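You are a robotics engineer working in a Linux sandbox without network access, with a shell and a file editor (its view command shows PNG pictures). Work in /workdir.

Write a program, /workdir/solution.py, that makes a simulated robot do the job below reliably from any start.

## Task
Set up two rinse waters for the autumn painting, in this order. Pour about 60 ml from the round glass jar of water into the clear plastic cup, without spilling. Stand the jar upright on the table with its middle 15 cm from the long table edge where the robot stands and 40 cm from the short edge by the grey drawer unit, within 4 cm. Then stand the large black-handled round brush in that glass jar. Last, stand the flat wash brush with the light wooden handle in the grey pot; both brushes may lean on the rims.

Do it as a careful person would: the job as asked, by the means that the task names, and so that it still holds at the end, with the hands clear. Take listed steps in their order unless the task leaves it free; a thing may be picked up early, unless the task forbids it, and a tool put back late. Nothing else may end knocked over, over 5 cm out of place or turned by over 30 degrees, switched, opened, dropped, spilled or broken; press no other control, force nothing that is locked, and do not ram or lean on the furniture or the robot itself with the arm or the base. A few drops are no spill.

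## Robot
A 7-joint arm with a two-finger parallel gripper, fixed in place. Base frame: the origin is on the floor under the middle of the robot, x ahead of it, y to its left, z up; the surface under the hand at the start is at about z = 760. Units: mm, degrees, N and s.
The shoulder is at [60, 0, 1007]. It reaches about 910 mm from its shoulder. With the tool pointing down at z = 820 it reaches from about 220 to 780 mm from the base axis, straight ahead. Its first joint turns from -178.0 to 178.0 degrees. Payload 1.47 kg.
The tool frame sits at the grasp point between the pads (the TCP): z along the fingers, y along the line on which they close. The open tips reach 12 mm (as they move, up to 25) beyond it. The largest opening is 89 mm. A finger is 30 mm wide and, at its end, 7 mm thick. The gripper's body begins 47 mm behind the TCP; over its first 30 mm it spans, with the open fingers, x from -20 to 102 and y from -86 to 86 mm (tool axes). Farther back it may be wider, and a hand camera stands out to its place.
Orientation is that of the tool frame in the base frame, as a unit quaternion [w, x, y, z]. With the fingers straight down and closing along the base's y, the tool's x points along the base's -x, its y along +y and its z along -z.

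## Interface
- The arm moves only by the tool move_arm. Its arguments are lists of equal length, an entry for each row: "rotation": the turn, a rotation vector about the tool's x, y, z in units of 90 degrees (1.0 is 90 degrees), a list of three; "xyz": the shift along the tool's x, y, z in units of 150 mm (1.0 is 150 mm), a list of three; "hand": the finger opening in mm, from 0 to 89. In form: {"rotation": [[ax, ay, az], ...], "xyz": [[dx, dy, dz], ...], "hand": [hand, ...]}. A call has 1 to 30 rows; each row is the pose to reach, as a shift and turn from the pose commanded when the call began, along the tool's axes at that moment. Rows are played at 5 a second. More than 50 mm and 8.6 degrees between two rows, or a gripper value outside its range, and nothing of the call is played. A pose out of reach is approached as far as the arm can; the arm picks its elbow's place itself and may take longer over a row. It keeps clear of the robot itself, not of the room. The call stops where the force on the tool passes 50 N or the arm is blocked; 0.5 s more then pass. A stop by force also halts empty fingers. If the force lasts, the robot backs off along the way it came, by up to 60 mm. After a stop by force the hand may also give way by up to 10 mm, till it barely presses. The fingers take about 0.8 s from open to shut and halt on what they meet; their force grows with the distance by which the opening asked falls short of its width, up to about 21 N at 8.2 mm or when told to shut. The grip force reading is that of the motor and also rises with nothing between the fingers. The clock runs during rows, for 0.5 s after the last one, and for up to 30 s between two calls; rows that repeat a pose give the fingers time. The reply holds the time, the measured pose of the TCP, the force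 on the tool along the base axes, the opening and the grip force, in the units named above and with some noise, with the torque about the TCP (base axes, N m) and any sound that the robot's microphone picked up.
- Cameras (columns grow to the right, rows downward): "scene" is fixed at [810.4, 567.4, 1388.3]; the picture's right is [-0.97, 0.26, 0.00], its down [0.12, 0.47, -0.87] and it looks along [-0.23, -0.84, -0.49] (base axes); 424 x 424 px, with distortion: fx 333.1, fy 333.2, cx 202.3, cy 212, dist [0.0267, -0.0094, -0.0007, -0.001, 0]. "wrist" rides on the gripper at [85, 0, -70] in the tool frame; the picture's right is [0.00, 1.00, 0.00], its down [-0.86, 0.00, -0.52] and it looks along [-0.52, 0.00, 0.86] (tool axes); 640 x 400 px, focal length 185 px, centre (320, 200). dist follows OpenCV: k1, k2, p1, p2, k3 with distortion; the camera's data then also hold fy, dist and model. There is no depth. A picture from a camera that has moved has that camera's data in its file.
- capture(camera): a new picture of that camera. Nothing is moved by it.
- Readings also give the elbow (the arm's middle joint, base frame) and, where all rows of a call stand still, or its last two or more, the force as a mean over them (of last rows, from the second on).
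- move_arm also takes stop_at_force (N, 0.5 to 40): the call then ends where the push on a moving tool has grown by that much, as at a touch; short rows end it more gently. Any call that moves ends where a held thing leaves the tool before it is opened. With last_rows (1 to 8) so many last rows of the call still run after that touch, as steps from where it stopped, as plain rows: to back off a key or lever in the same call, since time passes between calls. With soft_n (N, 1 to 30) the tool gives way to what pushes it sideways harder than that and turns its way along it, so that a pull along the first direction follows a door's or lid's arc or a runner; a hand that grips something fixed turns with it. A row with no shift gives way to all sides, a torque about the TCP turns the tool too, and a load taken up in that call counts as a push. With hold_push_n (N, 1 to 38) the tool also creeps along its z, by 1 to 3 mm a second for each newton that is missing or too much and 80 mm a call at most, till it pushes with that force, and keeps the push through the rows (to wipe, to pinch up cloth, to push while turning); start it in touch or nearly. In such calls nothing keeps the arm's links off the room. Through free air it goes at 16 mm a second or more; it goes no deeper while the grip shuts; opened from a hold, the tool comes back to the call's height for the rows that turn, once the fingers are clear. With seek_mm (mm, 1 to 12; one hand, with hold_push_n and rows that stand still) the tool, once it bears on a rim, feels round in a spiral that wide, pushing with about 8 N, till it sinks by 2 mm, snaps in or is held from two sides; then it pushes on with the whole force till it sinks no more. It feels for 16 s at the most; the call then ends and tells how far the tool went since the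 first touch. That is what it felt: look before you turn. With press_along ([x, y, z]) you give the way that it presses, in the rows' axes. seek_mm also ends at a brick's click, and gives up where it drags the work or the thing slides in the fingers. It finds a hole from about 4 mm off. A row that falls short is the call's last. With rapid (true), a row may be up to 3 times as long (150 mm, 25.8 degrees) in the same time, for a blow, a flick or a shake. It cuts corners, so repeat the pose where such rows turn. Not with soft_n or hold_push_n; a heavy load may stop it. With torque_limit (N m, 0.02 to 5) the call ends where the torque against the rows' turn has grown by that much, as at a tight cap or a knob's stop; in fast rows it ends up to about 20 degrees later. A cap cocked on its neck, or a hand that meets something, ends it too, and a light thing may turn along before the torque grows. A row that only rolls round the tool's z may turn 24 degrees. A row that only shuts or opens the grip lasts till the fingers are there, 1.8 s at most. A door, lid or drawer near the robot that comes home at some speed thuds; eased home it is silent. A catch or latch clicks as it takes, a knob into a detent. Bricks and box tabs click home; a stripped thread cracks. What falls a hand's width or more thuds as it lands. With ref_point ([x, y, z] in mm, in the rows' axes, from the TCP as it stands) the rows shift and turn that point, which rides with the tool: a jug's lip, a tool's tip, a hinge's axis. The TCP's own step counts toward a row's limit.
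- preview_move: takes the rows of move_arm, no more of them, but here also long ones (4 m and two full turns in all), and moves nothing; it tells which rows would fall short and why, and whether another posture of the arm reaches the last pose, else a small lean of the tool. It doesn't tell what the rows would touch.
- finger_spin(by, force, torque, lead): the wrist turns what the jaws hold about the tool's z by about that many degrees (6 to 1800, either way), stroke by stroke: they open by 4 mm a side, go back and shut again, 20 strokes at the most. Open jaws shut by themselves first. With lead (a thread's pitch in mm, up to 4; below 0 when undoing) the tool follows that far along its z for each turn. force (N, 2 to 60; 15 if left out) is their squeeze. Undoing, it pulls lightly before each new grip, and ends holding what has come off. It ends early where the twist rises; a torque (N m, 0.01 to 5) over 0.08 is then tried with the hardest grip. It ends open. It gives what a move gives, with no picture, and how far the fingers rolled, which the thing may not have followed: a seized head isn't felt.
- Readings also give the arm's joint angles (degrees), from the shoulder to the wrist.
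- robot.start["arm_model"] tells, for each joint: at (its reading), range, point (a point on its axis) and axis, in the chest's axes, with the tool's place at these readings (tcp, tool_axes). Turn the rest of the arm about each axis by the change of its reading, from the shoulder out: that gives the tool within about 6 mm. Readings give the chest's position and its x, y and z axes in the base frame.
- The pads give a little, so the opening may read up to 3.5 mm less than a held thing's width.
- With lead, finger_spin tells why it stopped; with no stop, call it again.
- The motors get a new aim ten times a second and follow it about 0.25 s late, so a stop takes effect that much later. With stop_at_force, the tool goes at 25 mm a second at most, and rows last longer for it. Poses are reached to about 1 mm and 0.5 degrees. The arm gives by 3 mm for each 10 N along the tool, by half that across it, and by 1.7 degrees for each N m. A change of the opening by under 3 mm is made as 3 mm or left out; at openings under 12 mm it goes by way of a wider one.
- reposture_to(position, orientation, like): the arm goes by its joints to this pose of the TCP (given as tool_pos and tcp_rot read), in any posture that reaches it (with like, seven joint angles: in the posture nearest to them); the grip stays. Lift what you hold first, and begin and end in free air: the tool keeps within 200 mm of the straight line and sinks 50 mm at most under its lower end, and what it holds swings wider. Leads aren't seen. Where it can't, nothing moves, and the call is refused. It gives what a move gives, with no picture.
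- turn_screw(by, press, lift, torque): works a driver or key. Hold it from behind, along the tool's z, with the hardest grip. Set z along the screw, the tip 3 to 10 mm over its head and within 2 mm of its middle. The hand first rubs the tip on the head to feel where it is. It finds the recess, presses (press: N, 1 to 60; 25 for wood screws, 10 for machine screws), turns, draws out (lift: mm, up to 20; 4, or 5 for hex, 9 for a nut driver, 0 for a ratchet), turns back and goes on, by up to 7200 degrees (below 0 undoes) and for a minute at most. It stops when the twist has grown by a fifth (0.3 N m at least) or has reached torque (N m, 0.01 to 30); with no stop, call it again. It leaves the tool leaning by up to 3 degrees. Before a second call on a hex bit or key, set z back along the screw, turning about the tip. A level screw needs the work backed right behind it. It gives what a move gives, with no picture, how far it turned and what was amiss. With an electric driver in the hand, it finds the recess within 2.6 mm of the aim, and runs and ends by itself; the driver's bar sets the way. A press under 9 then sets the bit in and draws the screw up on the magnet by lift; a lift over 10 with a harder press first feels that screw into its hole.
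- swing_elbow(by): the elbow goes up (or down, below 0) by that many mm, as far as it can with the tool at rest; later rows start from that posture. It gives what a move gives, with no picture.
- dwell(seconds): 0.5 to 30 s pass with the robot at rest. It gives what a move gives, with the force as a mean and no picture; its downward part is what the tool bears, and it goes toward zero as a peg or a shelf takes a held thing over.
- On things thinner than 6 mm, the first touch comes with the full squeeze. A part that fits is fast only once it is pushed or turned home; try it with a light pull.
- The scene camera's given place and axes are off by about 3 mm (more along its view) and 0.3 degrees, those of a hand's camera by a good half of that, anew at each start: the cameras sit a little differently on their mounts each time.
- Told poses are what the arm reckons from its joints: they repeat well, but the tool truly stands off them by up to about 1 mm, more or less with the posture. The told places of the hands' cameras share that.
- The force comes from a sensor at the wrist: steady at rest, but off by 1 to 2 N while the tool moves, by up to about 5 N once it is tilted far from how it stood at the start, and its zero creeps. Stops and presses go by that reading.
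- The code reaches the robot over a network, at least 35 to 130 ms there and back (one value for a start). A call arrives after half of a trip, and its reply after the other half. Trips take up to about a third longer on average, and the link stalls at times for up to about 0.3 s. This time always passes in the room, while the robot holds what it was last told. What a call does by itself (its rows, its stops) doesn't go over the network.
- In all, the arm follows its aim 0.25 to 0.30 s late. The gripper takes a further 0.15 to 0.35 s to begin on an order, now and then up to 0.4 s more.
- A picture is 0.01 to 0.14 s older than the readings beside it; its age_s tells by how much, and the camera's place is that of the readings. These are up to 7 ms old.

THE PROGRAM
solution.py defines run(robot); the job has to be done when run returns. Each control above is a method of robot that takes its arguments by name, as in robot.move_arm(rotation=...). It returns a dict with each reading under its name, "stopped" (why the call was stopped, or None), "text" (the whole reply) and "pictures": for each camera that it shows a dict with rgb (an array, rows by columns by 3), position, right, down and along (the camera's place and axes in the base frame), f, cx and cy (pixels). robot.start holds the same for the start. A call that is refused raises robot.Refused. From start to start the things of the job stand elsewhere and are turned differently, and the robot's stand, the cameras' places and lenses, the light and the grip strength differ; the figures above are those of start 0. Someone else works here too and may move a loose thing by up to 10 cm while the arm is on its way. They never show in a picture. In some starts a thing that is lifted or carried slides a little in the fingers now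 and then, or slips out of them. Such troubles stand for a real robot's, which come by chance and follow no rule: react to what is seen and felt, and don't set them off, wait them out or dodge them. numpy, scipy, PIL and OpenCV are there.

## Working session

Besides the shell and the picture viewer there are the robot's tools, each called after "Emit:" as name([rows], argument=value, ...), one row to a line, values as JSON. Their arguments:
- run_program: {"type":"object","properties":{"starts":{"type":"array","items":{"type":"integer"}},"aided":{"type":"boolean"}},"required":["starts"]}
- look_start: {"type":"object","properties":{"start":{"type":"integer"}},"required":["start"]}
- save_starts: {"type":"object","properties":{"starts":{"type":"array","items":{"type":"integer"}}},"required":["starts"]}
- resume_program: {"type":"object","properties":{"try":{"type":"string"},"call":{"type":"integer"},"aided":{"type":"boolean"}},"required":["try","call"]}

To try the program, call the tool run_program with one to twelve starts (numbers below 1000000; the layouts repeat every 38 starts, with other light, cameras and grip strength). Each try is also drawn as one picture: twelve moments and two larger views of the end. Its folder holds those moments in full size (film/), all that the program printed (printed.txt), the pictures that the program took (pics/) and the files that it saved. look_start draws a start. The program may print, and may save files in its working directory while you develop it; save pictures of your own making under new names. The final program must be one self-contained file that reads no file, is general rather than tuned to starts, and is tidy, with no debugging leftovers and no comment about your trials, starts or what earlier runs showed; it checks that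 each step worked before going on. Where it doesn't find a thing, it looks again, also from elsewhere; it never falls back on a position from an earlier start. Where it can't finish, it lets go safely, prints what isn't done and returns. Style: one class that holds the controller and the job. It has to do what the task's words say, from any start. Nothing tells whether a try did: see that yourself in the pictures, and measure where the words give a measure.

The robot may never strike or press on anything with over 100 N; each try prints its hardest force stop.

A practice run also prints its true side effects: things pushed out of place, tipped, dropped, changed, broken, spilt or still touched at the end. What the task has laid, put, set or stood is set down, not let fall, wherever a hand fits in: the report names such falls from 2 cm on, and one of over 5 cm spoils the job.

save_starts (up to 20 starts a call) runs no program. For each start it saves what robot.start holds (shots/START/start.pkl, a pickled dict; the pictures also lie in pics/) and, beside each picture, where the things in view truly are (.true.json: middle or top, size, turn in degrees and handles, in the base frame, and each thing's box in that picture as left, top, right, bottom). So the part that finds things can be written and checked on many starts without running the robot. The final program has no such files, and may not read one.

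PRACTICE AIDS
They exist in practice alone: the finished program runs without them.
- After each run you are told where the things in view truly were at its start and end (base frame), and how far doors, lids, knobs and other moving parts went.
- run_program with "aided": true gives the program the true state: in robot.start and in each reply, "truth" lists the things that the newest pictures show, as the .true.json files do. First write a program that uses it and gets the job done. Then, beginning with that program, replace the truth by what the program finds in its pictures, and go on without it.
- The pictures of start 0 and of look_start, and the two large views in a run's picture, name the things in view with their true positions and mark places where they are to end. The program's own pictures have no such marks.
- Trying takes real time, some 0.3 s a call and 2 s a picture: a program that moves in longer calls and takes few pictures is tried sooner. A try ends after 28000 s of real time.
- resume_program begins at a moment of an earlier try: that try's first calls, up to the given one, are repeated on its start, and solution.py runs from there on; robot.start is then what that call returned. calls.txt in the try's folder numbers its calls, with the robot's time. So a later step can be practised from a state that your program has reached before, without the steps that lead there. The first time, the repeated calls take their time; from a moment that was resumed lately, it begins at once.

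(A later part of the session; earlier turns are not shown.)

```bash
cd /workdir; sed -n 420,900p solution.py
```

```text
        self.note(self.robot.reposture_to(position=target[:3, 3].tolist(), orientation=[w, x, y, z],
                                          like=joints.tolist()))
        self.check_load()
        if self.stopped:
            raise RuntimeError(f"the arm stopped: {self.stopped}")

    def rise(self, back=0.0):
        """Takes the hand up into free air, first drawing it back by that much, or a load straight up."""
        if self.tool[2, 3] < AIR - 10:
            inward = -level(heading(self.tool[:3, 3] - self.joint_point[1]))
            firsts = [shifted(backed(self.tool, by), (125 if self.load else 20) * UP) for by in (back, back / 2)]
            routes = [[first, shifted(first, max(AIR - first[2, 3], 0) * UP + by * inward)]
                      for first in firsts for by in (0, 60, 150, -80)]
            cost = self.judge(routes, self.joints, self.gap, skip=["jar"] if back else [])[0]
            route = routes[np.argmin(cost + 50 * (np.arange(8) > 3))]
            if back:
                self.move(route[0], step=20)
            self.move(*route)

    # ---------------------------------------------------------------- planning

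    def links(self, joints):
        """Tool poses, joint axes and joint points for a stack of joint angles."""
        angle = np.radians(joints - self.joint_zero)
        turn, shift = np.tile(np.eye(3), (len(joints), 1, 1)), np.zeros((len(joints), 3))
        axes, points = [], []
        for i, (axis, point) in enumerate(zip(self.joint_axis, self.joint_point)):
            axes.append(turn @ axis)
            points.append(turn @ point + shift)
            cross = np.cross(np.eye(3), axis)
            turn = turn @ (np.eye(3) + np.sin(angle[:, i, None, None]) * cross
                           + (1 - np.cos(angle[:, i, None, None])) * (cross @ cross))
            shift = points[-1] - turn @ point
        tool = np.tile(np.eye(4), (len(joints), 1, 1))
        tool[:, :3, :3], tool[:, :3, 3] = turn, shift
        return tool @ self.tool_zero, np.stack(axes, 1), np.stack(points, 1)

    def solve(self, joints, targets, rounds, damping=4.0):
        """Least joint motion toward the targets, as the arm does it; also gives what is missing."""
        for left in range(rounds, -1, -1):
            tool, axes, points = self.links(joints)
            twist = Rotation.from_matrix(targets[:, :3, :3] @ tool[:, :3, :3].transpose(0, 2, 1)).as_rotvec()
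            error = np.hstack([(targets - tool)[:, :3, 3], 200 * twist])
            if not left:
                return joints, np.linalg.norm(error, axis=1)
            effect = np.concatenate([np.cross(axes, tool[:, None, :3, 3] - points), 200 * axes], 2)
            normal = effect.transpose(0, 2, 1) @ effect + damping ** 2 * np.eye(6)
            step = np.degrees(effect @ np.linalg.solve(normal, error[..., None]))[..., 0]
            joints = joints + step * (25 / np.maximum(np.abs(step).max(1, keepdims=True), 25))

    def slack(self, joints):
        """Least distance of a joint from the ends of its range."""
        return np.minimum(joints - self.joint_range[:, 0], self.joint_range[:, 1] - joints).min(1)

    def clearance(self, joints, opening, load=(), skip=()):
        """Least distance of the arm, the hand and its load from the room and the robot's foot."""
        tool, axes, points = self.links(joints)
        shoulder, elbow, wrist = points[:, 1], points[:, 3], points[:, 4]
        fingers = [ball for side in (-1, 1) for ball in (
            (0, side * (0.34 * opening + 42), -38 - 0.33 * opening, 15),
            (0, side * (opening / 2 + 7), -20 - opening / 8, 11),
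            (8, side * (opening / 2 + 6), 1 - opening / 8, 7), (-8, side * (opening / 2 + 6), 1 - opening / 8, 7))]
        balls = np.array([*HAND, *fingers, *load])
        arm = [(0.35 * shoulder + 0.65 * elbow, 72), (elbow + 35 * axes[:, 3], 60), (elbow - 25 * axes[:, 3], 60),
               (wrist - 290 * axes[:, 4] + 15 * axes[:, 3], 58), (wrist - 235 * axes[:, 4], 48),
               (wrist - 190 * axes[:, 4], 46), (wrist - 150 * axes[:, 4], 44),
               (wrist - 100 * axes[:, 4] - 40 * axes[:, 5], 38), (wrist - 50 * axes[:, 4] - 58 * axes[:, 5], 36),
               (wrist - 52 * axes[:, 5], 42), (wrist + 5 * axes[:, 5], 44),
               ((wrist + tool[:, :3, 3] - 205 * tool[:, :3, 2]) / 2, 42)]
        centres = np.concatenate([np.stack([centre for centre, _ in arm], 1),
                                  balls[:, :3] @ tool[:, :3, :3].transpose(0, 2, 1) + tool[:, None, :3, 3]], 1)
        radii = np.r_[[radius for _, radius in arm], balls[:, 3]]
        x, y, z = np.moveaxis(centres, -1, 0)
        free = np.full(x.shape, 1e3)
        posts = [(*xy, *BULK[name]) for name, xy in self.place.items() if name not in skip]
        if self.corner is not None:
            posts += [(*self.on_table(u, v), radius, top) for u, v, radius, top in DISHES]
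            u, v, _ = np.moveaxis((centres - self.corner[:3, 3]) @ self.corner[:3, :3], -1, 0)
            for u0, u1, v0, v1, z0, z1 in ROOM:
                free = np.minimum(free, np.sqrt((u - np.clip(u, u0, u1)) ** 2 + (v - np.clip(v, v0, v1)) ** 2
                                                + (z - np.clip(z, z0, z1)) ** 2))
        for i, (px, py, radius, top) in enumerate([*COLUMNS, *posts]):
            away = np.hypot(np.maximum(np.hypot(x - px, y - py) - radius, 0), np.maximum(z - top, 0))
            first = 3 if i == 0 else 0
            free[:, first:] = np.minimum(free, away)[:, first:]
        for part, aside, radius in UPPER_ARM:
            ball = shoulder + part * (elbow - shoulder) + aside * axes[:, 1]
            free[:, 8:] = np.minimum(free[:, 8:], np.linalg.norm(centres[:, 8:] - ball[:, None], axis=2) - radius)
        return (free - radii).min(1)

    def judge(self, routes, joints, opening, load=(), skip=()):
        """Follows each route from its joint angles: the costs (over UNFIT: unfit) and the last angles."""
        routes = np.array(routes)
        joints = np.broadcast_to(joints, (len(routes), 7))
        routes = np.concatenate([self.links(joints)[0][:, None], routes], 1)
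        room, slack = np.full((2, len(routes)), 1e3)
        least_room = np.minimum(self.clearance(joints, opening, load, skip) - 2, 0)
        least_slack = np.minimum(self.slack(joints) - 2, 3)
        fault, travel, swerve = np.zeros((3, len(routes)))
        for leg in range(routes.shape[1] - 1):
            a, b = routes[:, leg], routes[:, leg + 1]
            size = np.linalg.norm((b - a)[:, :3] * [250, 250, 250, 1], axis=(1, 2)).max()
            count = int(np.clip(size / 55, 2, 14))
            for targets in np.moveaxis(between(a, b, np.arange(1, count + 1) / count), 1, 0):
                before = joints
                joints, missing = self.solve(joints, targets, 4)
                jump = np.abs(joints - before).max(1)
                travel += jump
                swerve += np.maximum(np.abs(joints - before)[:, ::2].max(1) - 14, 0)
                fault = np.maximum(fault, np.maximum(missing - 1.0, (jump - 40) / 5))
                slack = np.minimum(slack, self.slack(joints))
                room = np.minimum(room, self.clearance(joints, opening, load, skip))
        elbow = self.links(joints)[2][:, 3, 2] - self.joint_point[1, 2]
        cost = (300 / (np.maximum(room, 0) + 4) + 30 * np.exp(-np.maximum(slack, 0) / 10) + travel / 60 + swerve
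                + (300 - elbow) / 80 + np.sum((joints[:, ::2] / 110) ** 2, 1) + fault - np.minimum(room, 0)
                + UNFIT * ((fault > 0) | (room < least_room) | (slack < least_slack)))
        return cost, joints

    def postures(self, targets, count):
        """Various postures that reach the targets: the targets' indices and the joint angles."""
        index = np.repeat(np.arange(len(targets)), count)
        wrist = targets[index, :3, 3] - 250 * targets[index, :3, 2] - self.joint_point[1]
        joints = self.random.uniform([-45, -10, -60, 60, -160, -50, -150], [45, 50, 60, 120, 160, 100, 150],
                                     (len(index), 7))
        joints[:, 0] += heading(wrist.T)
        joints, _ = self.solve(joints, targets[index], 25, 40.0)
        joints, missing = self.solve(joints, targets[index], 10)
        joints = wrapped(joints)
        good = (missing < 1) & (self.slack(joints) > 4)
        return index[good], joints[good]

    def prepare(self, routes, extra, opening, sequel=lambda *_: 0.0, skip=(), load=()):
        """Picks a route and a posture that also suit the sequel, and goes to the route's first pose."""
        routes, count = np.array(routes), len(routes)
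        entry, first = self.judge(routes[:, :1], self.joints, self.gap, load)
        index, others = self.postures(routes[:, 0], 8)
        if len(index):
            swing = [self.clearance(self.joints + part * (others - self.joints), self.gap, load)
                     for part in np.linspace(0, 1, 13)]
            entry = np.r_[entry, 6 + np.abs(others - self.joints).max(1) / 40
                          + 40 * np.exp(-np.maximum(np.min(swing, 0) - 20, -90) / 25)]
        index, first = np.r_[np.arange(count), index], np.r_[first, others]
        cost, last = self.judge(routes[index], first, opening, skip=skip)
        cost += (extra + self.random.uniform(0, 8 * self.tries, count))[index] + entry
        found = []
        for k in np.argsort(cost)[:12]:
            if cost[k] > UNFIT or (len(found) >= 3 and min(found)[0] < cost[k] + 30):
                break
            found.append((cost[k] + sequel(index[k], last[k]), k))
        for total, k in sorted(found):
            if total < UNFIT:
                try:
                    if k < count:
                        self.move(routes[k, 0])
                    else:
                        self.take_posture(routes[index[k], 0], first[k])
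                    return index[k]
                except self.robot.Refused:
                    continue
        raise RuntimeError("no clear way was found")

    # ---------------------------------------------------------------- looking

    def on_table(self, u, v):
        return placed(self.corner, at(np.stack([u, v], -1), 0))[..., :2]

    def covers(self):
        """Convex bodies round the palm, the fingers and what they hold, in the base frame."""
        half, tip = self.gap / 2, 25 - 11 * (self.gap / OPEN) ** 2
        bodies = [grid((-30, 26), (-45, 45), (-47, -75))]
        for side in (-1, 1):
            bodies.append([(x, side * (half + y), tip - z) for x in (-16, 16)
                           for y, z in ((-1, -1), (8, -1), (16, 20), (-1, 50), (16, 50))])
            bodies.append([(x, side * y, z) for x in (-12, 12) for y, z in (
                (half, tip - 40), (half + 22, tip - 42), (half / 1.5 + 58, -55), (40, -75))])
        if self.load == "jar":
            bodies.append(placed(self.held, ring([37, 43], [0, -55])[:, 0].reshape(-1, 3)))
        elif self.load:
            bodies.append(placed(self.held, ring([8, 8], [0, 235])[:, 0].reshape(-1, 3)))
        return [placed(self.tool, body) for body in bodies]

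    def look(self):
        """A picture of the hand camera, with the colour of the bare table as its white."""
        picture = self.robot.capture(camera="wrist")["pictures"]["wrist"]
        picture = develop({**picture, "tool": self.tool, "position": placed(self.tool, self.camera)}, self.covers())
        if self.corner is not None:
            spots = self.on_table(*grid(np.arange(10, 930, 12), np.arange(10, 1200, 12)).T)
            pixels = project(picture, at(spots, TABLE))
            tones = sample(picture["colour"], pixels)[sample(picture["clear"], pixels) > 0.99]
            tones = tones if len(tones) > 50 else picture["colour"].reshape(-1, 3)
            rank = np.argsort(tones.min(1))
            picture["white"] = np.median(tones[rank[len(rank) * 6 // 10:len(rank) * 9 // 10]], 0)
        return picture

    def view(self, xy, distance, steep=80.0, yaw=0.0):
        """Brings the hand camera to look at a spot on the table, from near the given direction."""
        options = [(yaw + turn, steep - flatter, distance + farther, abs(turn) / 6 + flatter / 2 + farther / 6)
                   for turn in (0, -25, 25, -60, 60, -100, 100) for flatter in (0, 15) for farther in (0, 70)]
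        routes = []
        for turn, slope, away, _ in options:
            target = pointing((0, 0, 0), turn, slope - 13)
            eye = at(xy, TABLE + 40) - away * pointing((0, 0, 0), turn, slope)[:3, 2]
            routes.append([shifted(target, eye - target[:3, :3] @ CAMERA)])
        self.rise()
        if self.hand != OPEN:
            self.grip(OPEN)
        self.prepare(routes, np.array(options)[:, 3], OPEN)
        return self.look()

    def fit_camera(self, pictures):
        """Measures where the camera truly sits on the hand, from the open fingers in its pictures."""
        curve = np.concatenate([polyline(FINGER), polyline(FINGER * (1, -1, 1))], 1)

        def score(errors):
            return np.mean([outline(unmasked(picture), placed(picture["tool"], curve - errors[:, None, None]))
                            for picture in pictures], 0)

        error, fit = best_fit(score, grid(*[np.arange(-8, 8.1, 1)] * 3), (0.7, 0.7, 0.7))
        if fit > 0.3:
            self.camera = self.camera + error
            for picture in pictures:
                picture["position"] = placed(picture["tool"], self.camera)

    def fit_corner(self, picture):
        """Finds the long table edge and the short one that meets it; tells whether both were seen."""
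        def edge(lines, start, way, side):
            ways = level(lines[:, 2] + way)[:, None, None]
            curve = at(lines[:, :2], TABLE)[:, None, None] + (start + [[0], [1]])[..., None] * ways
            shown = sample(picture["clear"], project(picture, curve[:, 0])).mean(1)
            steps = [side * contrast(picture, curve, 2, reach) for reach in (1.2, 4, 12)]
            return (steps[0] + np.minimum(steps[1], steps[2])) / 2 / np.maximum(shown, 0.4)

        (x, _, yaw), long_fit = best_fit(lambda lines: edge(lines * (1, 0, 1), np.arange(-700, 600, 20), 90, 1),
                                         grid(np.arange(60.0, 450, 4), [0], np.arange(-15, 15.1, 0.5)), (2, 1, 0.3))

        def corners(along):
            return np.c_[(x, 0) + along * level(yaw + 90)[:2], np.full(len(along), yaw)]

        along, short_fit = best_fit(lambda along: edge(corners(along), np.arange(15, 520, 12), 0, -1),
                                    grid(np.arange(-1100, 0, 2)), (1,))
        found = long_fit > 0.4 and short_fit > 0.33
        if found:
            self.corner = pose(at(corners(along[None])[0, :2], 0), yaw)
        return found

    def spots(self, picture, around, reach, least):
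        """Bare table places round a spot, under two pixels apart in the picture, and their spacing."""
        step = max(1.7 * np.linalg.norm(at(around, TABLE + 60) - picture["position"]) / picture["f"], least)
        spots = around + grid(*[np.arange(-reach, reach + step, step)] * 2)
        u, v = ((spots - self.corner[:2, 3]) @ self.corner[:2, :2]).T
        bare = (u > 0) & (u < 900) & (v > 0)
        for u0, u1, v0, v1, _, _ in ROOM[1:]:
            bare &= np.minimum(np.minimum(u - u0, u1 - u), np.minimum(v - v0, v1 - v)) < 15
        return spots[bare], step

    def find_vessel(self, picture, name, around, reach):
        """Where the vessel stands within reach of a spot, or None."""
        spots, step = self.spots(picture, around, reach, 1.0)
        if len(spots):
            spots = spots[np.argsort(vessel_tint(picture, name, spots), kind="stable")[:9000]]
            spot, fit = best_fit(lambda spots: vessel_score(picture, name, spots), spots, (step / 2, step / 2))
            if fit > 0.3:
                return spot
        return None

    def find_brush(self, picture, name, around, reach, yaws=range(0, 360, 4), least=0.62):
        """Tip and butt of the brush lying within reach of a spot, or None."""
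        handle, _, length = BRUSHES[name]["parts"]
        like = brush_colour(picture, name)
        spots, step = self.spots(picture, around, reach, 2.8)
        if not len(spots):
            return None
        thick = sample(like, project(picture, at(spots, TABLE + 5)))
        rim = sample(like, project(picture, at(spots, TABLE + 5)[:, None] + ring(13, 0, 12)[0])).mean(1)
        spots = spots[np.argsort(rim - 2 * thick)[:500]]
        shaft = np.linspace(4, handle - 3, 25)

        def lying(places):
            ways = level(places[:, 2])
            return at(places[:, :2], TABLE + 5) - 0.7 * handle * ways, ways

        def rough(places):
            return brush_score(picture, like, name, *lying(places))

        def fine(places):
            butts, ways = lying(places)
            curve = butts[:, None, None] + (shaft + [[0], [1]])[..., None] * ways[:, None, None]
            width = np.interp(shaft / handle, *HANDLE)
            return rough(places) + contrast(picture, curve, 2, 1, width) - contrast(picture, curve, 2, 1, -width)

        index, yaw = grid(np.arange(len(spots)), np.arange(len(yaws))).T
        place, _ = best_fit(rough, np.c_[spots[index], np.array(yaws)[yaw]], (step, step, 1.3))
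        along, across, turn = grid(np.arange(-8, 9, 2), np.arange(-3, 3.1, 1), np.arange(-2, 2.1, 0.5)).T
        nearby = along[:, None] * level(place[2]) + across[:, None] * level(place[2] + 90) + turn[:, None] * UP
        place, _ = best_fit(fine, place + nearby, (1, 1, 0.4))
        if rough(place[None])[0] < least:
            return None
        (butt,), (way,) = lying(place[None])
        self.lying[name] = (butt + length / 2 * way)[:2]
        return np.array([butt + length * way, butt])[:, :2]

    def search(self, name):
        """Looks where the thing was last seen, then at other parts of the table, till it is found."""
        known = self.place.get(name, self.lying.get(name))
        spots = ([] if known is None else [known] * 2) + [self.on_table(*spot) for spot in SEARCH[name]]
        for number, spot in enumerate(spots):
            far = np.linalg.norm(spot) > 680
            picture = self.view(spot, 420 if far else 330 if name in BRUSHES else 380, 62 if far or number % 2 else 80,
                                (0, 50, -50)[(number // 2 + self.tries // 2) % 3])
            found = (self.find_brush if name in BRUSHES else self.find_vessel)(picture, name, spot, 330)
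            if found is not None:
                if name not in BRUSHES:
                    self.place[name] = found
                return found
        raise RuntimeError(f"the {name} was not found")

    def confirm(self, picture, name):
        """Refits a vessel's place from close by; gives its shift, which may only be slight."""
        before = self.place[name]
        for reach in (14, 130):
            seen = self.find_vessel(picture, name, before, reach)
            if seen is not None:
                self.place[name] = seen
                if np.linalg.norm(seen - before) < 15:
                    return at(seen - before, 0)
                break
        raise RuntimeError(f"the {name} is not where it was")

    def survey(self):
        """Finds the table corner, the pot and the cup."""
        pictures = [self.look()]
        for place, yaw in (((400, -150), -15), ((420, -380), 0), ((430, 60), -30), ((330, -300), -60)):
            self.prepare([[pointing(at(place, 1150), yaw + turn, 65)] for turn in (0, -10, 10)], 0, OPEN)
            pictures.append(self.look())
            if self.fit_corner(pictures[-1]):
                break
        else:
            raise RuntimeError("the table corner was not found")
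        areas = {name: self.on_table(*SEARCH[name][0]) for name in ("pot", "cup")}
        views = {name: self.view(xy, 380) for name, xy in areas.items()}
        self.fit_camera([*pictures, *views.values()])
        self.fit_corner(pictures[-1])
        for name, xy in areas.items():
            seen = self.find_vessel(views[name], name, xy, 260)
            self.place[name] = self.search(name) if seen is None else seen

    # ---------------------------------------------------------------- the jar

    def jar_grasps(self, xy):
        """Ways to take the jar from the side: their costs, their routes, and how far to draw it in.

        A route ends with two grips. The first, high on the taper, centres the jar and draws it in
        if it stands far off. The second, by the belly, holds it near its centre of mass."""
        offset = at(xy, 0) - self.joint_point[1]
        turns = (0, -9, 9, -18, 18, 26, 34, 42) if np.linalg.norm(offset[:2]) > 600 else range(-120, 121, 20)
        costs, routes, pulls = [], [], []
        for pitch, height, nearest in ((28, 58, 4.5), (20, 58, 1.0), (12, 58, -1.0), (20, 64, 0.0), (12, 64, -2.0)):
            for turn in turns:
                yaw = heading(offset) + turn
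                for short in np.arange(nearest, 17, 2.0):
                    grasp = pointing(at(xy, TABLE + height) - short * level(yaw), yaw, pitch)
                    wrist = grasp[:3, 3] - 247 * grasp[:3, 2] - self.joint_point[1]
                    along = wrist @ grasp[:3, 2]
                    if np.hypot(along, np.sqrt(wrist @ wrist - along ** 2) - 76) < 647:
                        break
                else:
                    continue
                high = shifted(grasp, (80 - height) * UP)
                hover = shifted(backed(high, 120), 15 * UP)
                for aside in (0, 60):
                    side = -aside * self.corner[:3, 1]
                    costs.append((short - nearest) + abs(pitch - 20) / 4 + 2 * (height - 58)
                                 + min(abs(turn), 45) / 8 + aside / 30)
                    routes.append([shifted(backed(hover, 80), 110 * UP + 2 * side), shifted(hover, side),
                                   shifted(backed(high, 58), 4 * UP), high, grasp])
                    pulls.append((nearest - short) * level(yaw))
        if not routes:
            raise RuntimeError("the jar is out of reach")
        return np.array(costs), routes, pulls

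    @staticmethod
    def upright(tool, xy):
        """The pose in the tool frame of the rim of a jar that stands there."""
        return np.linalg.inv(tool) @ pose(at(xy, TABLE + JAR_H), heading(tool[:3, 2]))

    def see_rim(self, picture, held):
        """The jar's pose in the tool frame, shifted to where the picture shows its rim; or None.

        The near half of the rim shows as a black band."""
        jar, picture = self.tool @ held, unmasked(picture)
        rim = placed(jar, ring(33.7, -1.4, 72))
        curve, aside = np.concatenate([rim, rim[:, 24:49]], 1), np.repeat([1.95, -2.4], [72, 25])
        pale = 1 + np.tanh((picture["colour"][..., 1] - picture["white"][1] + 0.9) / 0.2)
        ray = picture["position"] - jar[:3, 3]
        ray /= np.linalg.norm(ray)
        axes = np.array([ray, np.cross(ray, jar[:3, 1]), jar[:3, 1]])

        def score(shifts):
            curves = curve + (shifts @ axes)[:, None, None]
            band = project(picture, curves[:, 0, np.r_[19:30, 43:54]])
            return outline(picture, curves, aside) - 0.15 * sample(pale, band).mean(1)

        shifts = grid(np.arange(-16, 11, 1.0), np.arange(-18, 18.1, 0.5), (-1.5, 0, 1.5))
        shift, fit = best_fit(score, shifts, (0.5, 0.3, 0.4))
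        return np.linalg.inv(self.tool) @ shifted(jar, shift @ axes) if fit > 0.33 else None

    def see_water(self, picture, held, tilts, heights):
        """The tilt of the near-upright jar and the height of its water that suit the water line, or None."""
        jar, picture = self.tool @ held, unmasked(picture)
        frame = pose(jar[:3, 3], heading(jar[:3, 1]) - 90)
        options = grid(tilts, heights)
        tilt, height = np.radians(options[:, 0]), options[:, 1]
        middles = (height - JAR_H)[:, None] * np.c_[np.sin(tilt), 0 * tilt, np.cos(tilt)]
        far_sides = ring(jar_bore(height), 0, 72)[:, :, np.r_[0:18, 55:72]] + middles[:, None, None]
        fits = contrast(picture, placed(frame, far_sides), 0)
        return options[np.argmax(fits)] if fits.max() > 0.2 else None

    def take_jar(self):
        """Finds the jar, grips it and lifts it a little."""
        xy = self.search("jar")
        costs, routes, pulls = self.jar_grasps(xy)

        def lifted(k, joints):
            held = self.upright(routes[k][-1], xy + pulls[k][:2])
            last = self.judge([[shifted(routes[k][-1], 35 * UP)]], joints, 80, skip=["jar"])[1][0]
            if self.dosed():
                return self.plan_carry(last, held, self.park_tails(held, [self.on_table(*PARK)]))[0]
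            return self.plan_pour(last, held)[0]

        best = self.prepare(routes, costs, OPEN, lifted, ["jar"])
        route, pull = np.array(routes[best]), pulls[best]
        for k, step in enumerate((42, 25, 16), 1):
            self.move(route[k], step=step)
            route = shifted(route, self.confirm(self.look(), "jar"))
        self.move(route[3], step=10)
        self.grip(SHUT)
        centred = 70 < self.gap < 86
        if centred and np.linalg.norm(pull) > 1:
            self.move(shifted(self.tool, pull), step=5)
            self.place["jar"] = self.place["jar"] + pull[:2]
        self.grip(OPEN)
        if not centred:
            raise RuntimeError("the jar is not between the fingers")
        self.move(route[4], step=10)
        self.grip(SHUT)
        picture, expected = self.look(), self.upright(self.tool, self.place["jar"])
        held = self.see_rim(picture, expected)
        sound = held is not None and apart(held, expected)[0] < 8 and 77 < self.gap < 87.5
        water = self.see_water(picture, held, [0], np.arange(12, 75, 0.2)) if sound else None
        if water is None:
            self.grip(OPEN)
            raise RuntimeError("no water is seen in the jar" if sound else "the jar is not held well")
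        self.load, self.held, self.gripped, self.first_gap = "jar", held, held, self.gap
        self.in_jar = volume(jar_bore, 4, water[1])
        del self.place["jar"]
        self.move(shifted(self.tool, 35 * UP), step=16, smooth=True)

    def jar_slid(self, picture, slack):
        """Whether the rim has moved in the fingers; along the line of sight it is seen less sharply."""
        seen = self.see_rim(picture, self.held)
        if seen is None:
            return True
        shift, ray = (seen - self.held)[:3, 3], self.camera - self.held[:3, 3]
        return np.linalg.norm(shift - 0.75 * ray * (shift @ ray) / (ray @ ray)) > slack

    def sunk(self):
        """How far the jar has sunk in the fingers, which close on its tapered wall as it does."""
        return 3.1 * max(self.first_gap - self.gap, 0)

    def see_jar(self):
        """The pose in the tool frame of the held, near-upright jar, from its rim and its water; or None."""
        if not self.jar_slid(self.look(), 1.0):
            return self.held
        self.play([self.tool] * 12)    # the water has to be calm to show the jar's tilt
        picture, held = self.look(), self.held
        for _ in range(3):
            held = self.see_rim(picture, held)
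            water = None if held is None else self.see_water(
                picture, held, np.arange(-20, 20, 0.2), [height_in_jar(self.in_jar)])
            if water is None:
                return None
```

```bash
cd /workdir; sed -n 900,1340p solution.py
```

```text
                return None
            jar = self.tool @ held
            held = np.linalg.inv(self.tool) @ pose(jar[:3, 3], heading(jar[:3, 1]) - 90, water[0])
        return held

    def track_jar(self):
        """Follows a slide of the jar in the fingers; tells whether the hold is still sound.

        Where the picture and the fingers' opening disagree, the opening is believed."""
        seen, sunk = self.see_jar(), self.sunk()
        shift, turn = (np.inf, 0) if seen is None else apart(seen, self.gripped)
        agreed = sunk / 2 - 3 < shift < sunk + 6 and turn < 11 and sunk < 20
        self.held = seen if agreed else self.gripped @ pose(-sunk * UP)
        return agreed and shift < 14

    def jar_balls(self, held):
        return [(*placed(held, (0, 0, -depth)), radius) for depth, radius in ((18, 42), (52, 45))]

    def plan_carry(self, joints, held, tails, sequel=None, detours=4):
        """The cost of the best tail, its index, and a way to its first pose that keeps the jar upright."""
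        tails, load = np.array(tails), self.jar_balls(held)
        tool = self.links(joints[None])[0][0]
        up = max(CARRY - (tool @ held)[2, 3], 0) * UP
        inward = -level(heading(tool[:3, 3] - self.joint_point[1]))
        lifts = [shifted(tool, up + back * inward - aside * self.corner[:3, 1])
                 for aside, back in ((0, 0), (110, 50), (0, -60))]
        leads, best = [[lift] for lift in lifts], (np.inf, None, None)
        for patience in (35, 50, 70, 100, 200)[:detours + 1]:
            lead_cost, there = self.judge(leads, joints, 84, load, ["jar"])
            lead, tail = np.divmod(np.arange(len(leads) * len(tails)), len(tails))
            cost, there = self.judge(tails[tail, :1], there[lead], 84, load, ["jar", "cup"])
            tail_cost, there = self.judge(tails[tail, 1:], there, OPEN, skip=["jar"])
            cost += lead_cost[lead] + tail_cost
            tried = set()
            for k in np.argsort(cost):
                if cost[k] > min(2 * best[0], UNFIT) or (len(tried) >= 3 and best[0] < 50):
                    break
                if tail[k] not in tried:
                    tried.add(tail[k])
                    total = (cost[k] + min(sequel(there[k]), UNFIT / 2)) / 2 if sequel else cost[k]
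                    if total < best[0]:
                        best = total, tail[k], [*leads[lead[k]], tails[tail[k], 0]]
            if best[0] < patience:
                break
            spots = self.random.uniform([100, 250, -130], [520, 750, 130], (9, 3))
            leads = [[lifts[k % 3], pose(at(self.on_table(u, v), CARRY + 30), heading(self.on_table(u, v)) + turn)
                      @ np.linalg.inv(held)] for k, (u, v, turn) in enumerate(spots)]
        return best

    def plan_pour(self, joints, held):
        """The plan for the way to the cup, with a pouring side from which the jar's place can be reached."""
        parking = self.park_tails(held, [self.on_table(*PARK)])
        return self.plan_carry(joints, held, self.pour_tails(held),
                               lambda joints: self.plan_carry(joints, held, parking, detours=0)[0])

    def carry(self, plan):
        """Carries the jar as planned; gives the index of the plan's tail."""
        _, index, way = plan
        if way is None:
            raise RuntimeError("no clear way was found for the jar")
        for leg, station in enumerate(way):
            if leg and self.judge([way[leg:]], self.joints, 84, self.jar_balls(self.held), ["jar", "cup"])[0] > UNFIT:
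                raise RuntimeError("the arm took another posture than planned")
            self.move(station, step=34, turn=6, smooth=True)
        return index

    def park_tail(self, held, xy, yaw):
        down = pose(at(xy, TABLE + JAR_H), yaw) @ np.linalg.inv(held)
        away = shifted(backed(down, 70), 25 * UP)
        return [shifted(down, (CARRY - TABLE - JAR_H) * UP), down, away, shifted(away, 110 * UP)]

    def park_tails(self, held, spots):
        return [self.park_tail(held, xy, yaw) for xy in spots for yaw in SIDES]

    def room_at(self, spots):
        """Free room between a jar at each of the spots and the other vessels."""
        return np.min([np.linalg.norm(spots - self.place[name], axis=1) - BULK[name][0] - 44
                       for name in ("cup", "pot")], 0)

    def set_jar_down(self, spots):
        """Stands the jar on one of the spots, lets go and draws the hand back."""
        index = self.carry(self.plan_carry(self.joints, self.held, self.park_tails(self.held, spots)))
        xy, yaw = spots[index // len(SIDES)], SIDES[index % len(SIDES)]
        self.track_jar()
        down = self.park_tail(self.held, xy, yaw)[1]
        self.move(shifted(down, 28 * UP), step=34, turn=6, smooth=True)
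        touched = self.feel(shifted(down, -(12 + self.sunk()) * UP), 2.0)
        if not touched or (self.tool @ self.gripped)[2, 3] > TABLE + JAR_H + self.sunk() + 9 + self.tries:
            raise RuntimeError("the jar did not come to stand on the table")
        self.place["jar"] = xy
        self.release(OPEN)
        away = shifted(backed(self.tool, 70), 25 * UP)
        self.move(away, step=20)
        self.move(shifted(away, 110 * UP))

    def set_jar_aside(self):
        """Stands the jar on a free part of the table, away from its final place."""
        spots = self.on_table(*grid((110, 150, 190), np.arange(475, 840, 30)).T)
        merit = np.minimum(self.room_at(spots), 110) - np.linalg.norm(spots - self.on_table(*PARK), axis=1) / 20
        self.set_jar_down(spots[np.argsort(self.random.uniform(0, 15 + 10 * self.tries, len(spots)) - merit)[:5]])

    def park_jar(self):
        """Stands the jar at its place, as far from a crowding vessel as the tolerance lets it."""
        goal = self.on_table(*PARK)
        if "jar" in self.place and np.linalg.norm(self.place["jar"] - goal) < 30:
            return
        if self.load != "jar" or self.tries > 1:
            self.let_go()
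            self.take_jar()
        offsets = np.r_[[[0, 0]], 20 * level(np.arange(0, 360, 30))[:, :2]]
        self.set_jar_down([goal + offsets[np.argmax(np.minimum(self.room_at(goal + offsets), 22))]])
        self.confirm(self.look(), "jar")

    # ---------------------------------------------------------------- pouring

    def pouring(self, held, yaw, tilt, back=0.0):
        """The tool's pose with the jar tilted and its lip over the cup."""
        jar, ahead = pose(yaw=yaw, tilt=tilt), LIP_AHEAD - back
        lip = at(self.place["cup"], TABLE + CUP_H + lip_height(tilt, ahead)) + ahead * level(yaw)
        return shifted(jar, lip - JAR_R * jar[:3, 0]) @ np.linalg.inv(held)

    def pour_tails(self, held):
        return [[shifted(self.pouring(held, yaw, tilt, back), up * UP) for tilt, back, up in (
            (0, 8, 25), (50, 8, 50), (50, 0, 0), (86, 0, 0), (50, 8, 25), (0, 8, 25))] for yaw in SIDES]

    def tilting(self, yaw, start, end, rate):
        count = int(np.ceil(abs(end - start) * 5 / rate))
        return [self.pouring(self.held, yaw, tilt) for tilt in np.linspace(start, end, count + 1)[1:]]

    def water_in_cup(self, picture):
        """How much water the cup holds, seen from above, or None where no water line shows."""
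        def score(waters):
            rings = ring(cup_bore(waters[:, 0]), waters[:, 0], 72)
            return contrast(picture, rings + at(waters[:, 1:] + self.place["cup"], TABLE)[:, None, None], 0)

        offsets = np.arange(-3, 3.1, 1)
        water, fit = best_fit(score, grid(np.arange(4, 70, 2), offsets, offsets), (1, 0.5, 0.5))
        return max(volume(cup_bore, 7.4, water[0]), 0.0) if fit > 0.17 else None

    def dosed(self):
        return self.in_cup > DOSE - 6

    def next_tilt(self):
        """The tilt for the next brief pour: from the jar's shape at first, then from what the last one gave.

        Where the hold has changed in between, the more cautious of the two counts."""
        need = max((DOSE if self.in_cup > 20 else FIRST_DOSE) - self.in_cup, LEAST_POUR)
        by_shape = tilt_that_keeps(self.in_jar - need) + POUR_LAG
        if self.last_pour is None:
            return by_shape
        tilt, before, held = self.last_pour
        tilt += (need - RUN_ON * (self.in_cup - before)) / TOP_UP_RATE
        if held is not self.held:
            return min(tilt, by_shape - POUR_LAG)
        if tilt > min(by_shape + 12, 100):
            raise RuntimeError("no water arrives in the cup")
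        return tilt

    def pour(self, yaw, slack):
        """Pours most of the dose and tops it up as the water line in the cup demands.

        Begins and ends with the jar upright; ends early where the jar slides in the fingers."""
        rest = min(50.0, tilt_that_keeps(self.in_jar) - 12)
        swing = np.linspace(0, rest, 13)
        self.move(*[shifted(self.pouring(self.held, yaw, tilt, 8), (25 + tilt / 2) * UP) for tilt in swing], turn=4.5)
        picture = self.look()
        self.confirm(picture, "cup")
        for _ in range(0 if self.jar_slid(picture, slack) else 5):
            self.move(self.pouring(self.held, yaw, rest, 8), step=12, turn=3)
            picture = self.look()
            self.confirm(picture, "cup")
            seen = self.water_in_cup(picture) or 0.0
            self.in_jar, self.in_cup = self.in_jar + self.in_cup - seen, seen
            if self.dosed() or self.jar_slid(picture, slack):
                break
            end = self.next_tilt()
            self.last_pour = end, seen, self.held
            self.move(self.pouring(self.held, yaw, rest), step=6)
            self.follow(self.tilting(yaw, rest, end, 10) + [self.pouring(self.held, yaw, end)] * 6
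                        + self.tilting(yaw, end, rest, 35))
        self.move(*[shifted(self.pouring(self.held, yaw, tilt, 8), 25 * UP) for tilt in swing[::-1]], step=12, turn=4.5)

    def fill_cup(self):
        """Brings the jar to the cup and pours; after a far slide or repeated setbacks it is first gripped anew."""
        if self.load == "jar" and (self.tries > 1 or not self.track_jar()):
            self.set_jar_aside()
        if self.load != "jar":
            self.take_jar()
        yaw = SIDES[self.carry(self.plan_pour(self.joints, self.held))]
        for slack in (1.3, 1.5, 1.8, 2.5, 3.5):
            if not self.track_jar():
                raise RuntimeError("the jar slid too far in the fingers")
            self.pour(yaw, slack)
            if self.dosed():
                return
        raise RuntimeError("the cup does not fill")

    def right_jar(self):
        """Takes the held jar up to the carrying height and turns it upright."""
        jar = self.tool @ self.held
        up = max(CARRY - jar[2, 3], 0) * UP
        straight = pose(jar[:3, 3] + up, heading(jar[:3, 1]) - 90) @ np.linalg.inv(self.held)
        self.move(shifted(self.tool, up / 2), straight, step=20, turn=4)

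    # ---------------------------------------------------------------- the brushes

    def brush_grasps(self, name, tip, butt):
        """Ways to pick up a lying brush: costs, routes, and the brush's pose in the tool frame.

        A brush's frame sits at the end that goes down into the vessel, with z along the brush."""
        costs, routes, holds = [], [], []
        ends = (tip, butt) if BRUSHES[name]["bristles down"] else (butt, tip)
        for penalty, (low, high) in ((0, ends), (60, ends[::-1])):
            brush = pose(at(low, TABLE + 6), heading(high - low), 90)
            for lean, cant in grid(np.add((0, 6, 14, 25), BRUSHES[name]["lean"]), (0, -7, 7, -14, 14, -22, 22)):
                sin, cos = np.sin(np.radians(lean)), np.cos(np.radians(lean))
                hold = pose((0, 0, BRUSHES[name]["grip"]), cant, 90 + lean)
                hold = backed(hold, (25 * cos + 15 * sin - 5.5) / cos + abs(cant) / 5)
                grasp = brush @ hold
                inward = -level(heading(grasp[:3, 3] - self.joint_point[1]))
                far = np.clip(np.linalg.norm(grasp[:2, 3]) - 600, 0, 140)
                costs.append(penalty + 1.3 * lean + abs(cant) + cant ** 2 / 6 * (1 + self.tries))
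                routes.append([shifted(grasp, 270 * UP + far * inward),
                               shifted(backed(grasp, 60), 65 * UP + far / 5 * inward), backed(grasp, 30), grasp])
                holds.append(np.linalg.inv(hold))
        return np.array(costs), routes, holds

    def take_brush(self, name):
        """Finds the brush, feels for the table with the fingers on both sides of it, and lifts it."""
        ends, narrow = self.search(name), BRUSHES[name]["opening"]
        costs, routes, holds = self.brush_grasps(name, *ends)
        self.rise()
        self.grip(narrow)
        best = self.prepare(routes, costs, narrow)
        for k in (1, 2):
            self.move(routes[best][k])
            yaws = heading(ends[0] - ends[1]) + np.arange(-20, 21, 2)
            seen = self.find_brush(self.look(), name, ends.mean(0), 150, yaws, 0.45)
            if seen is None or np.linalg.norm(seen - ends, axis=1).max() > 15:
                raise RuntimeError(f"the {name} is not where it was")
            ends = seen
            routes = self.brush_grasps(name, *ends)[1]
        grasp = routes[best][3]
        self.move(backed(grasp, 12), step=15)
        for opening in (14, SHUT):
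            self.feel(backed(grasp, -9), 3.0)
            if opening == SHUT and self.tool[2, 3] > grasp[2, 3] + 5:
                raise RuntimeError(f"the fingers did not get down beside the {name}")
            self.grip(opening)
        if not 4 < self.gap < 14:
            raise RuntimeError(f"the {name} is not in the fingers")
        brush = grasp @ holds[best]
        self.load, self.held = name, np.linalg.inv(self.tool) @ brush
        self.butt_down = np.linalg.norm(brush[:2, 3] - ends[1]) < 20
        lifts = [shifted(routes[best][2::-1], along * brush[:3, 2]) for along in (0, 30, -30)]
        lift = lifts[np.argmin(self.judge(lifts, self.joints, self.gap, self.brush_balls())[0] + (0, 3, 3))]
        self.way_back = [*lift[::-1], grasp]
        self.move(*lift, step=30)

    def brush_balls(self):
        return [(*placed(self.held, (0, 0, along)), 7) for along in (0, 45, 90, BRUSHES[self.load]["parts"][2])]

    def brush_turned(self, picture, slack):
        """Whether the held brush has turned or slid between the pads; if so, its new pose is taken up."""
        grip, parts, picture = BRUSHES[self.load]["grip"], BRUSHES[self.load]["parts"], unmasked(picture)
        pinch = placed(self.held, (0, 0, grip))

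        def along(from_butt):
            return (from_butt if self.butt_down else parts[2] - from_butt) - grip

        shaft = np.linspace(4, parts[0] - 3, 40)
        shaft = shaft[along(shaft) < -20] + [[0], [1]]
        width = np.interp(shaft / parts[0], *HANDLE)
        sides = np.concatenate([np.stack([0 * shaft, side * width, along(shaft)], -1) for side in (-1, 1)], 1)
        joins = np.concatenate([polyline([(-radius, y, along(end)) for y in (-2.4, 2.4)], 3)
                                for end, radius in zip((0, *parts), (1, 4.7, 4, 2))], 1)

        def score(holds):
            turns = Rotation.from_euler("y", -90 - holds[:, :1], degrees=True).as_matrix().transpose(0, 2, 1)
            side, join = (placed(self.tool, curve @ turns[:, None] + holds[:, None, None, 1:])
                          for curve in (sides, joins))
            shown = sample(picture["clear"], project(picture, side[:, 0])).mean(1)
            return (outline(picture, side) / np.maximum(shown, 0.5) + 0.4 * outline(picture, join)
                    - ((holds[:, 3] - pinch[2]) / 25) ** 2 - np.linalg.norm(holds[:, 1:] - pinch, axis=1) / 150)

        holds = grid(np.arange(-12, 70, 1.2), pinch[0] + np.arange(-10, 21), (-0.7, 0, 0.7), pinch[2] + np.r_[-2, 1])
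        (slant, x, _, z), fit = best_fit(score, holds, (0.6, 0.5, 0.3, 1))
        seen = pose((x, 0, z), 0, -90 - slant) @ pose((0, 0, -grip))
        turned = fit > 0.5 and apart(seen, self.held)[0] > slack
        if turned:
            self.held = seen
        return turned

    def stand_route(self, vessel, yaw):
        """The way to put the held brush into the vessel so that it leans toward that heading.

        It starts with the brush far aslant, so that the camera sees the vessel beside it."""
        floor, foot, lean = SEATS[vessel]
        middle = at(self.place[vessel], TABLE + floor)

        def brush(out, up, tilt):
            return pose(middle - out * level(yaw) + up * UP, yaw, tilt) @ np.linalg.inv(self.held)

        seated = brush(foot, 0, lean)
        over = brush(-4, BULK[vessel][1] + 22 - middle[2], lean - 10)
        outlook = shifted(brush(165, BULK[vessel][1] + 75 - middle[2], 62), 75 * level(yaw + 90))
        return [outlook, over, brush(foot / 2, 40, lean - 8),
                shifted(seated, 9 * pose(yaw=yaw, tilt=lean)[:3, 2]), seated, shifted(backed(seated, 45), 15 * UP)]

    def within_rim(self, picture, vessel, yaw):
        """Whether the vessel's rim is seen on both sides of the brush that is held into it."""
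        rim = ring(JAR_R + 0.6, JAR_H - 1.4, 72) if vessel == "jar" else ring(POT_R + 1, POT_H - 1, 72)
        shifts = at(grid(*[np.arange(-7, 7.1, 0.35)] * 2), 0)[:, None, None]
        sides = [placed(pose(at(self.place[vessel], TABLE), yaw), rim[:, side] + shifts)
                 for side in (slice(11, 21), slice(52, 62))]
        return min(outline(picture, side).max() for side in sides) > 0.37

    def brush_stands(self, name):
        """Whether the brush is seen leaning in its vessel, either end down."""
        vessel, length = BRUSHES[name]["vessel"], BRUSHES[name]["parts"][2]
        floor, foot, lean = SEATS[vessel]
        for yaw in (0, 60, -60):
            picture = self.view(self.place[vessel], 400, 85, yaw)
            self.confirm(picture, vessel)
            like = brush_colour(picture, name)

            def score(leans):
                sides = level(leans[:, 0])
                ways = sides * np.sin(np.radians(leans[:, 1:2])) + UP * np.cos(np.radians(leans[:, 1:2]))
                feet = (at(self.place[vessel], TABLE + floor - 4) - (foot + 5) * sides
                        + leans[:, 2:] * level(leans[:, 0] + 90))
                return np.maximum(brush_score(picture, like, name, feet, ways),
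                                  brush_score(picture, like, name, feet + length * ways, -ways))

            leans = grid(np.arange(0, 360, 2), lean + np.arange(-6, 13, 3), np.arange(-18, 19, 3))
            if best_fit(score, leans, (1, 1, 1))[1] > 0.5:
                return True
        return False

    def stand_brush(self, name):
        """Lowers the brush into its vessel till it rests on the floor by the rim, and lets go."""
        vessel = BRUSHES[name]["vessel"]
        if self.load != name:
            by_vessel = name in self.lying and np.linalg.norm(self.lying[name] - self.place[vessel]) < 100
            if by_vessel and self.brush_stands(name):
                return
            self.take_brush(name)
        headings = range(-180, 180, 15)
        for _ in range(3):
            routes = [self.stand_route(vessel, yaw) for yaw in headings]
            yaw = headings[self.prepare(routes, 0, 30, load=self.brush_balls())]
            picture = self.look()
            self.confirm(picture, vessel)
            if not self.brush_turned(picture, 11):
                break
        route = self.stand_route(vessel, yaw)
        self.move(route[1], step=25, turn=6)
        if self.brush_turned(self.look(), 16 + 2 * self.tries):
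            raise RuntimeError(f"the {name} turned in the fingers")
        self.move(*route[2:4], step=20, turn=4)
        picture = self.look()
        if self.tries < 4 and (self.brush_turned(picture, 30) or not self.within_rim(picture, vessel, yaw)):
            raise RuntimeError(f"the {name} is not seen inside the {vessel}")
        self.feel(between(route[3], route[4], [1.8])[0], 1.2)
        self.release(32)
        self.lying[name] = self.place[vessel]
        self.move(route[5], step=15)
        if not self.brush_stands(name):
            raise RuntimeError(f"the {name} is not seen standing in the {vessel}")

    def lay_brush_back(self):
        self.prepare([self.way_back[:3]], 0, self.gap, load=self.brush_balls())
        self.move(*self.way_back[1:3], step=25)
        self.feel(backed(self.way_back[3], -9), 3.0)
        self.release(BRUSHES[self.load]["opening"])
        self.move(*self.way_back[2::-1], step=30)

    # ---------------------------------------------------------------- the job

    def recover(self):
        """Gets the hand, and what it holds, back into free air."""
        if self.load == "jar":
            self.right_jar()
        elif self.load:
            self.rise()
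        else:
            if self.hand == SHUT:
                self.grip(OPEN if self.gap > 40 else NARROW)
            self.rise(60)

    def attempt(self, *steps, tries=8):
        """Runs the steps, starting over after a setback; tells whether they worked."""
        for number in range(tries):
            self.tries = number
            try:
                if number:
                    self.recover()
                for step in steps:
                    step()
                return True
            except (RuntimeError, self.robot.Refused) as setback:
                print("Setback:", setback)
        return False

    def let_go(self):
        if self.load == "jar":
            self.set_jar_aside()
        elif self.load:
            self.lay_brush_back()

    def run(self):
        steps = [("find the table, the cup and the pot", self.survey),
                 ("pour about 60 ml into the cup", self.fill_cup),
                 ("stand the jar at its place", self.park_jar),
                 ("stand the round brush in the jar", self.park_jar, lambda: self.stand_brush("round brush")),
                 ("stand the flat brush in the pot", lambda: self.stand_brush("flat brush"))]
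        while steps and self.attempt(*steps[0][1:]):
            steps.pop(0)
        if steps:
            self.attempt(self.recover, self.let_go, self.recover, tries=3)
            print("Not done:", "; ".join(step[0] for step in steps))
        else:
            print(f"Done, with about {self.in_cup:.0f} ml in the cup.")


def run(robot):
    RinseWaters(robot).run()
```

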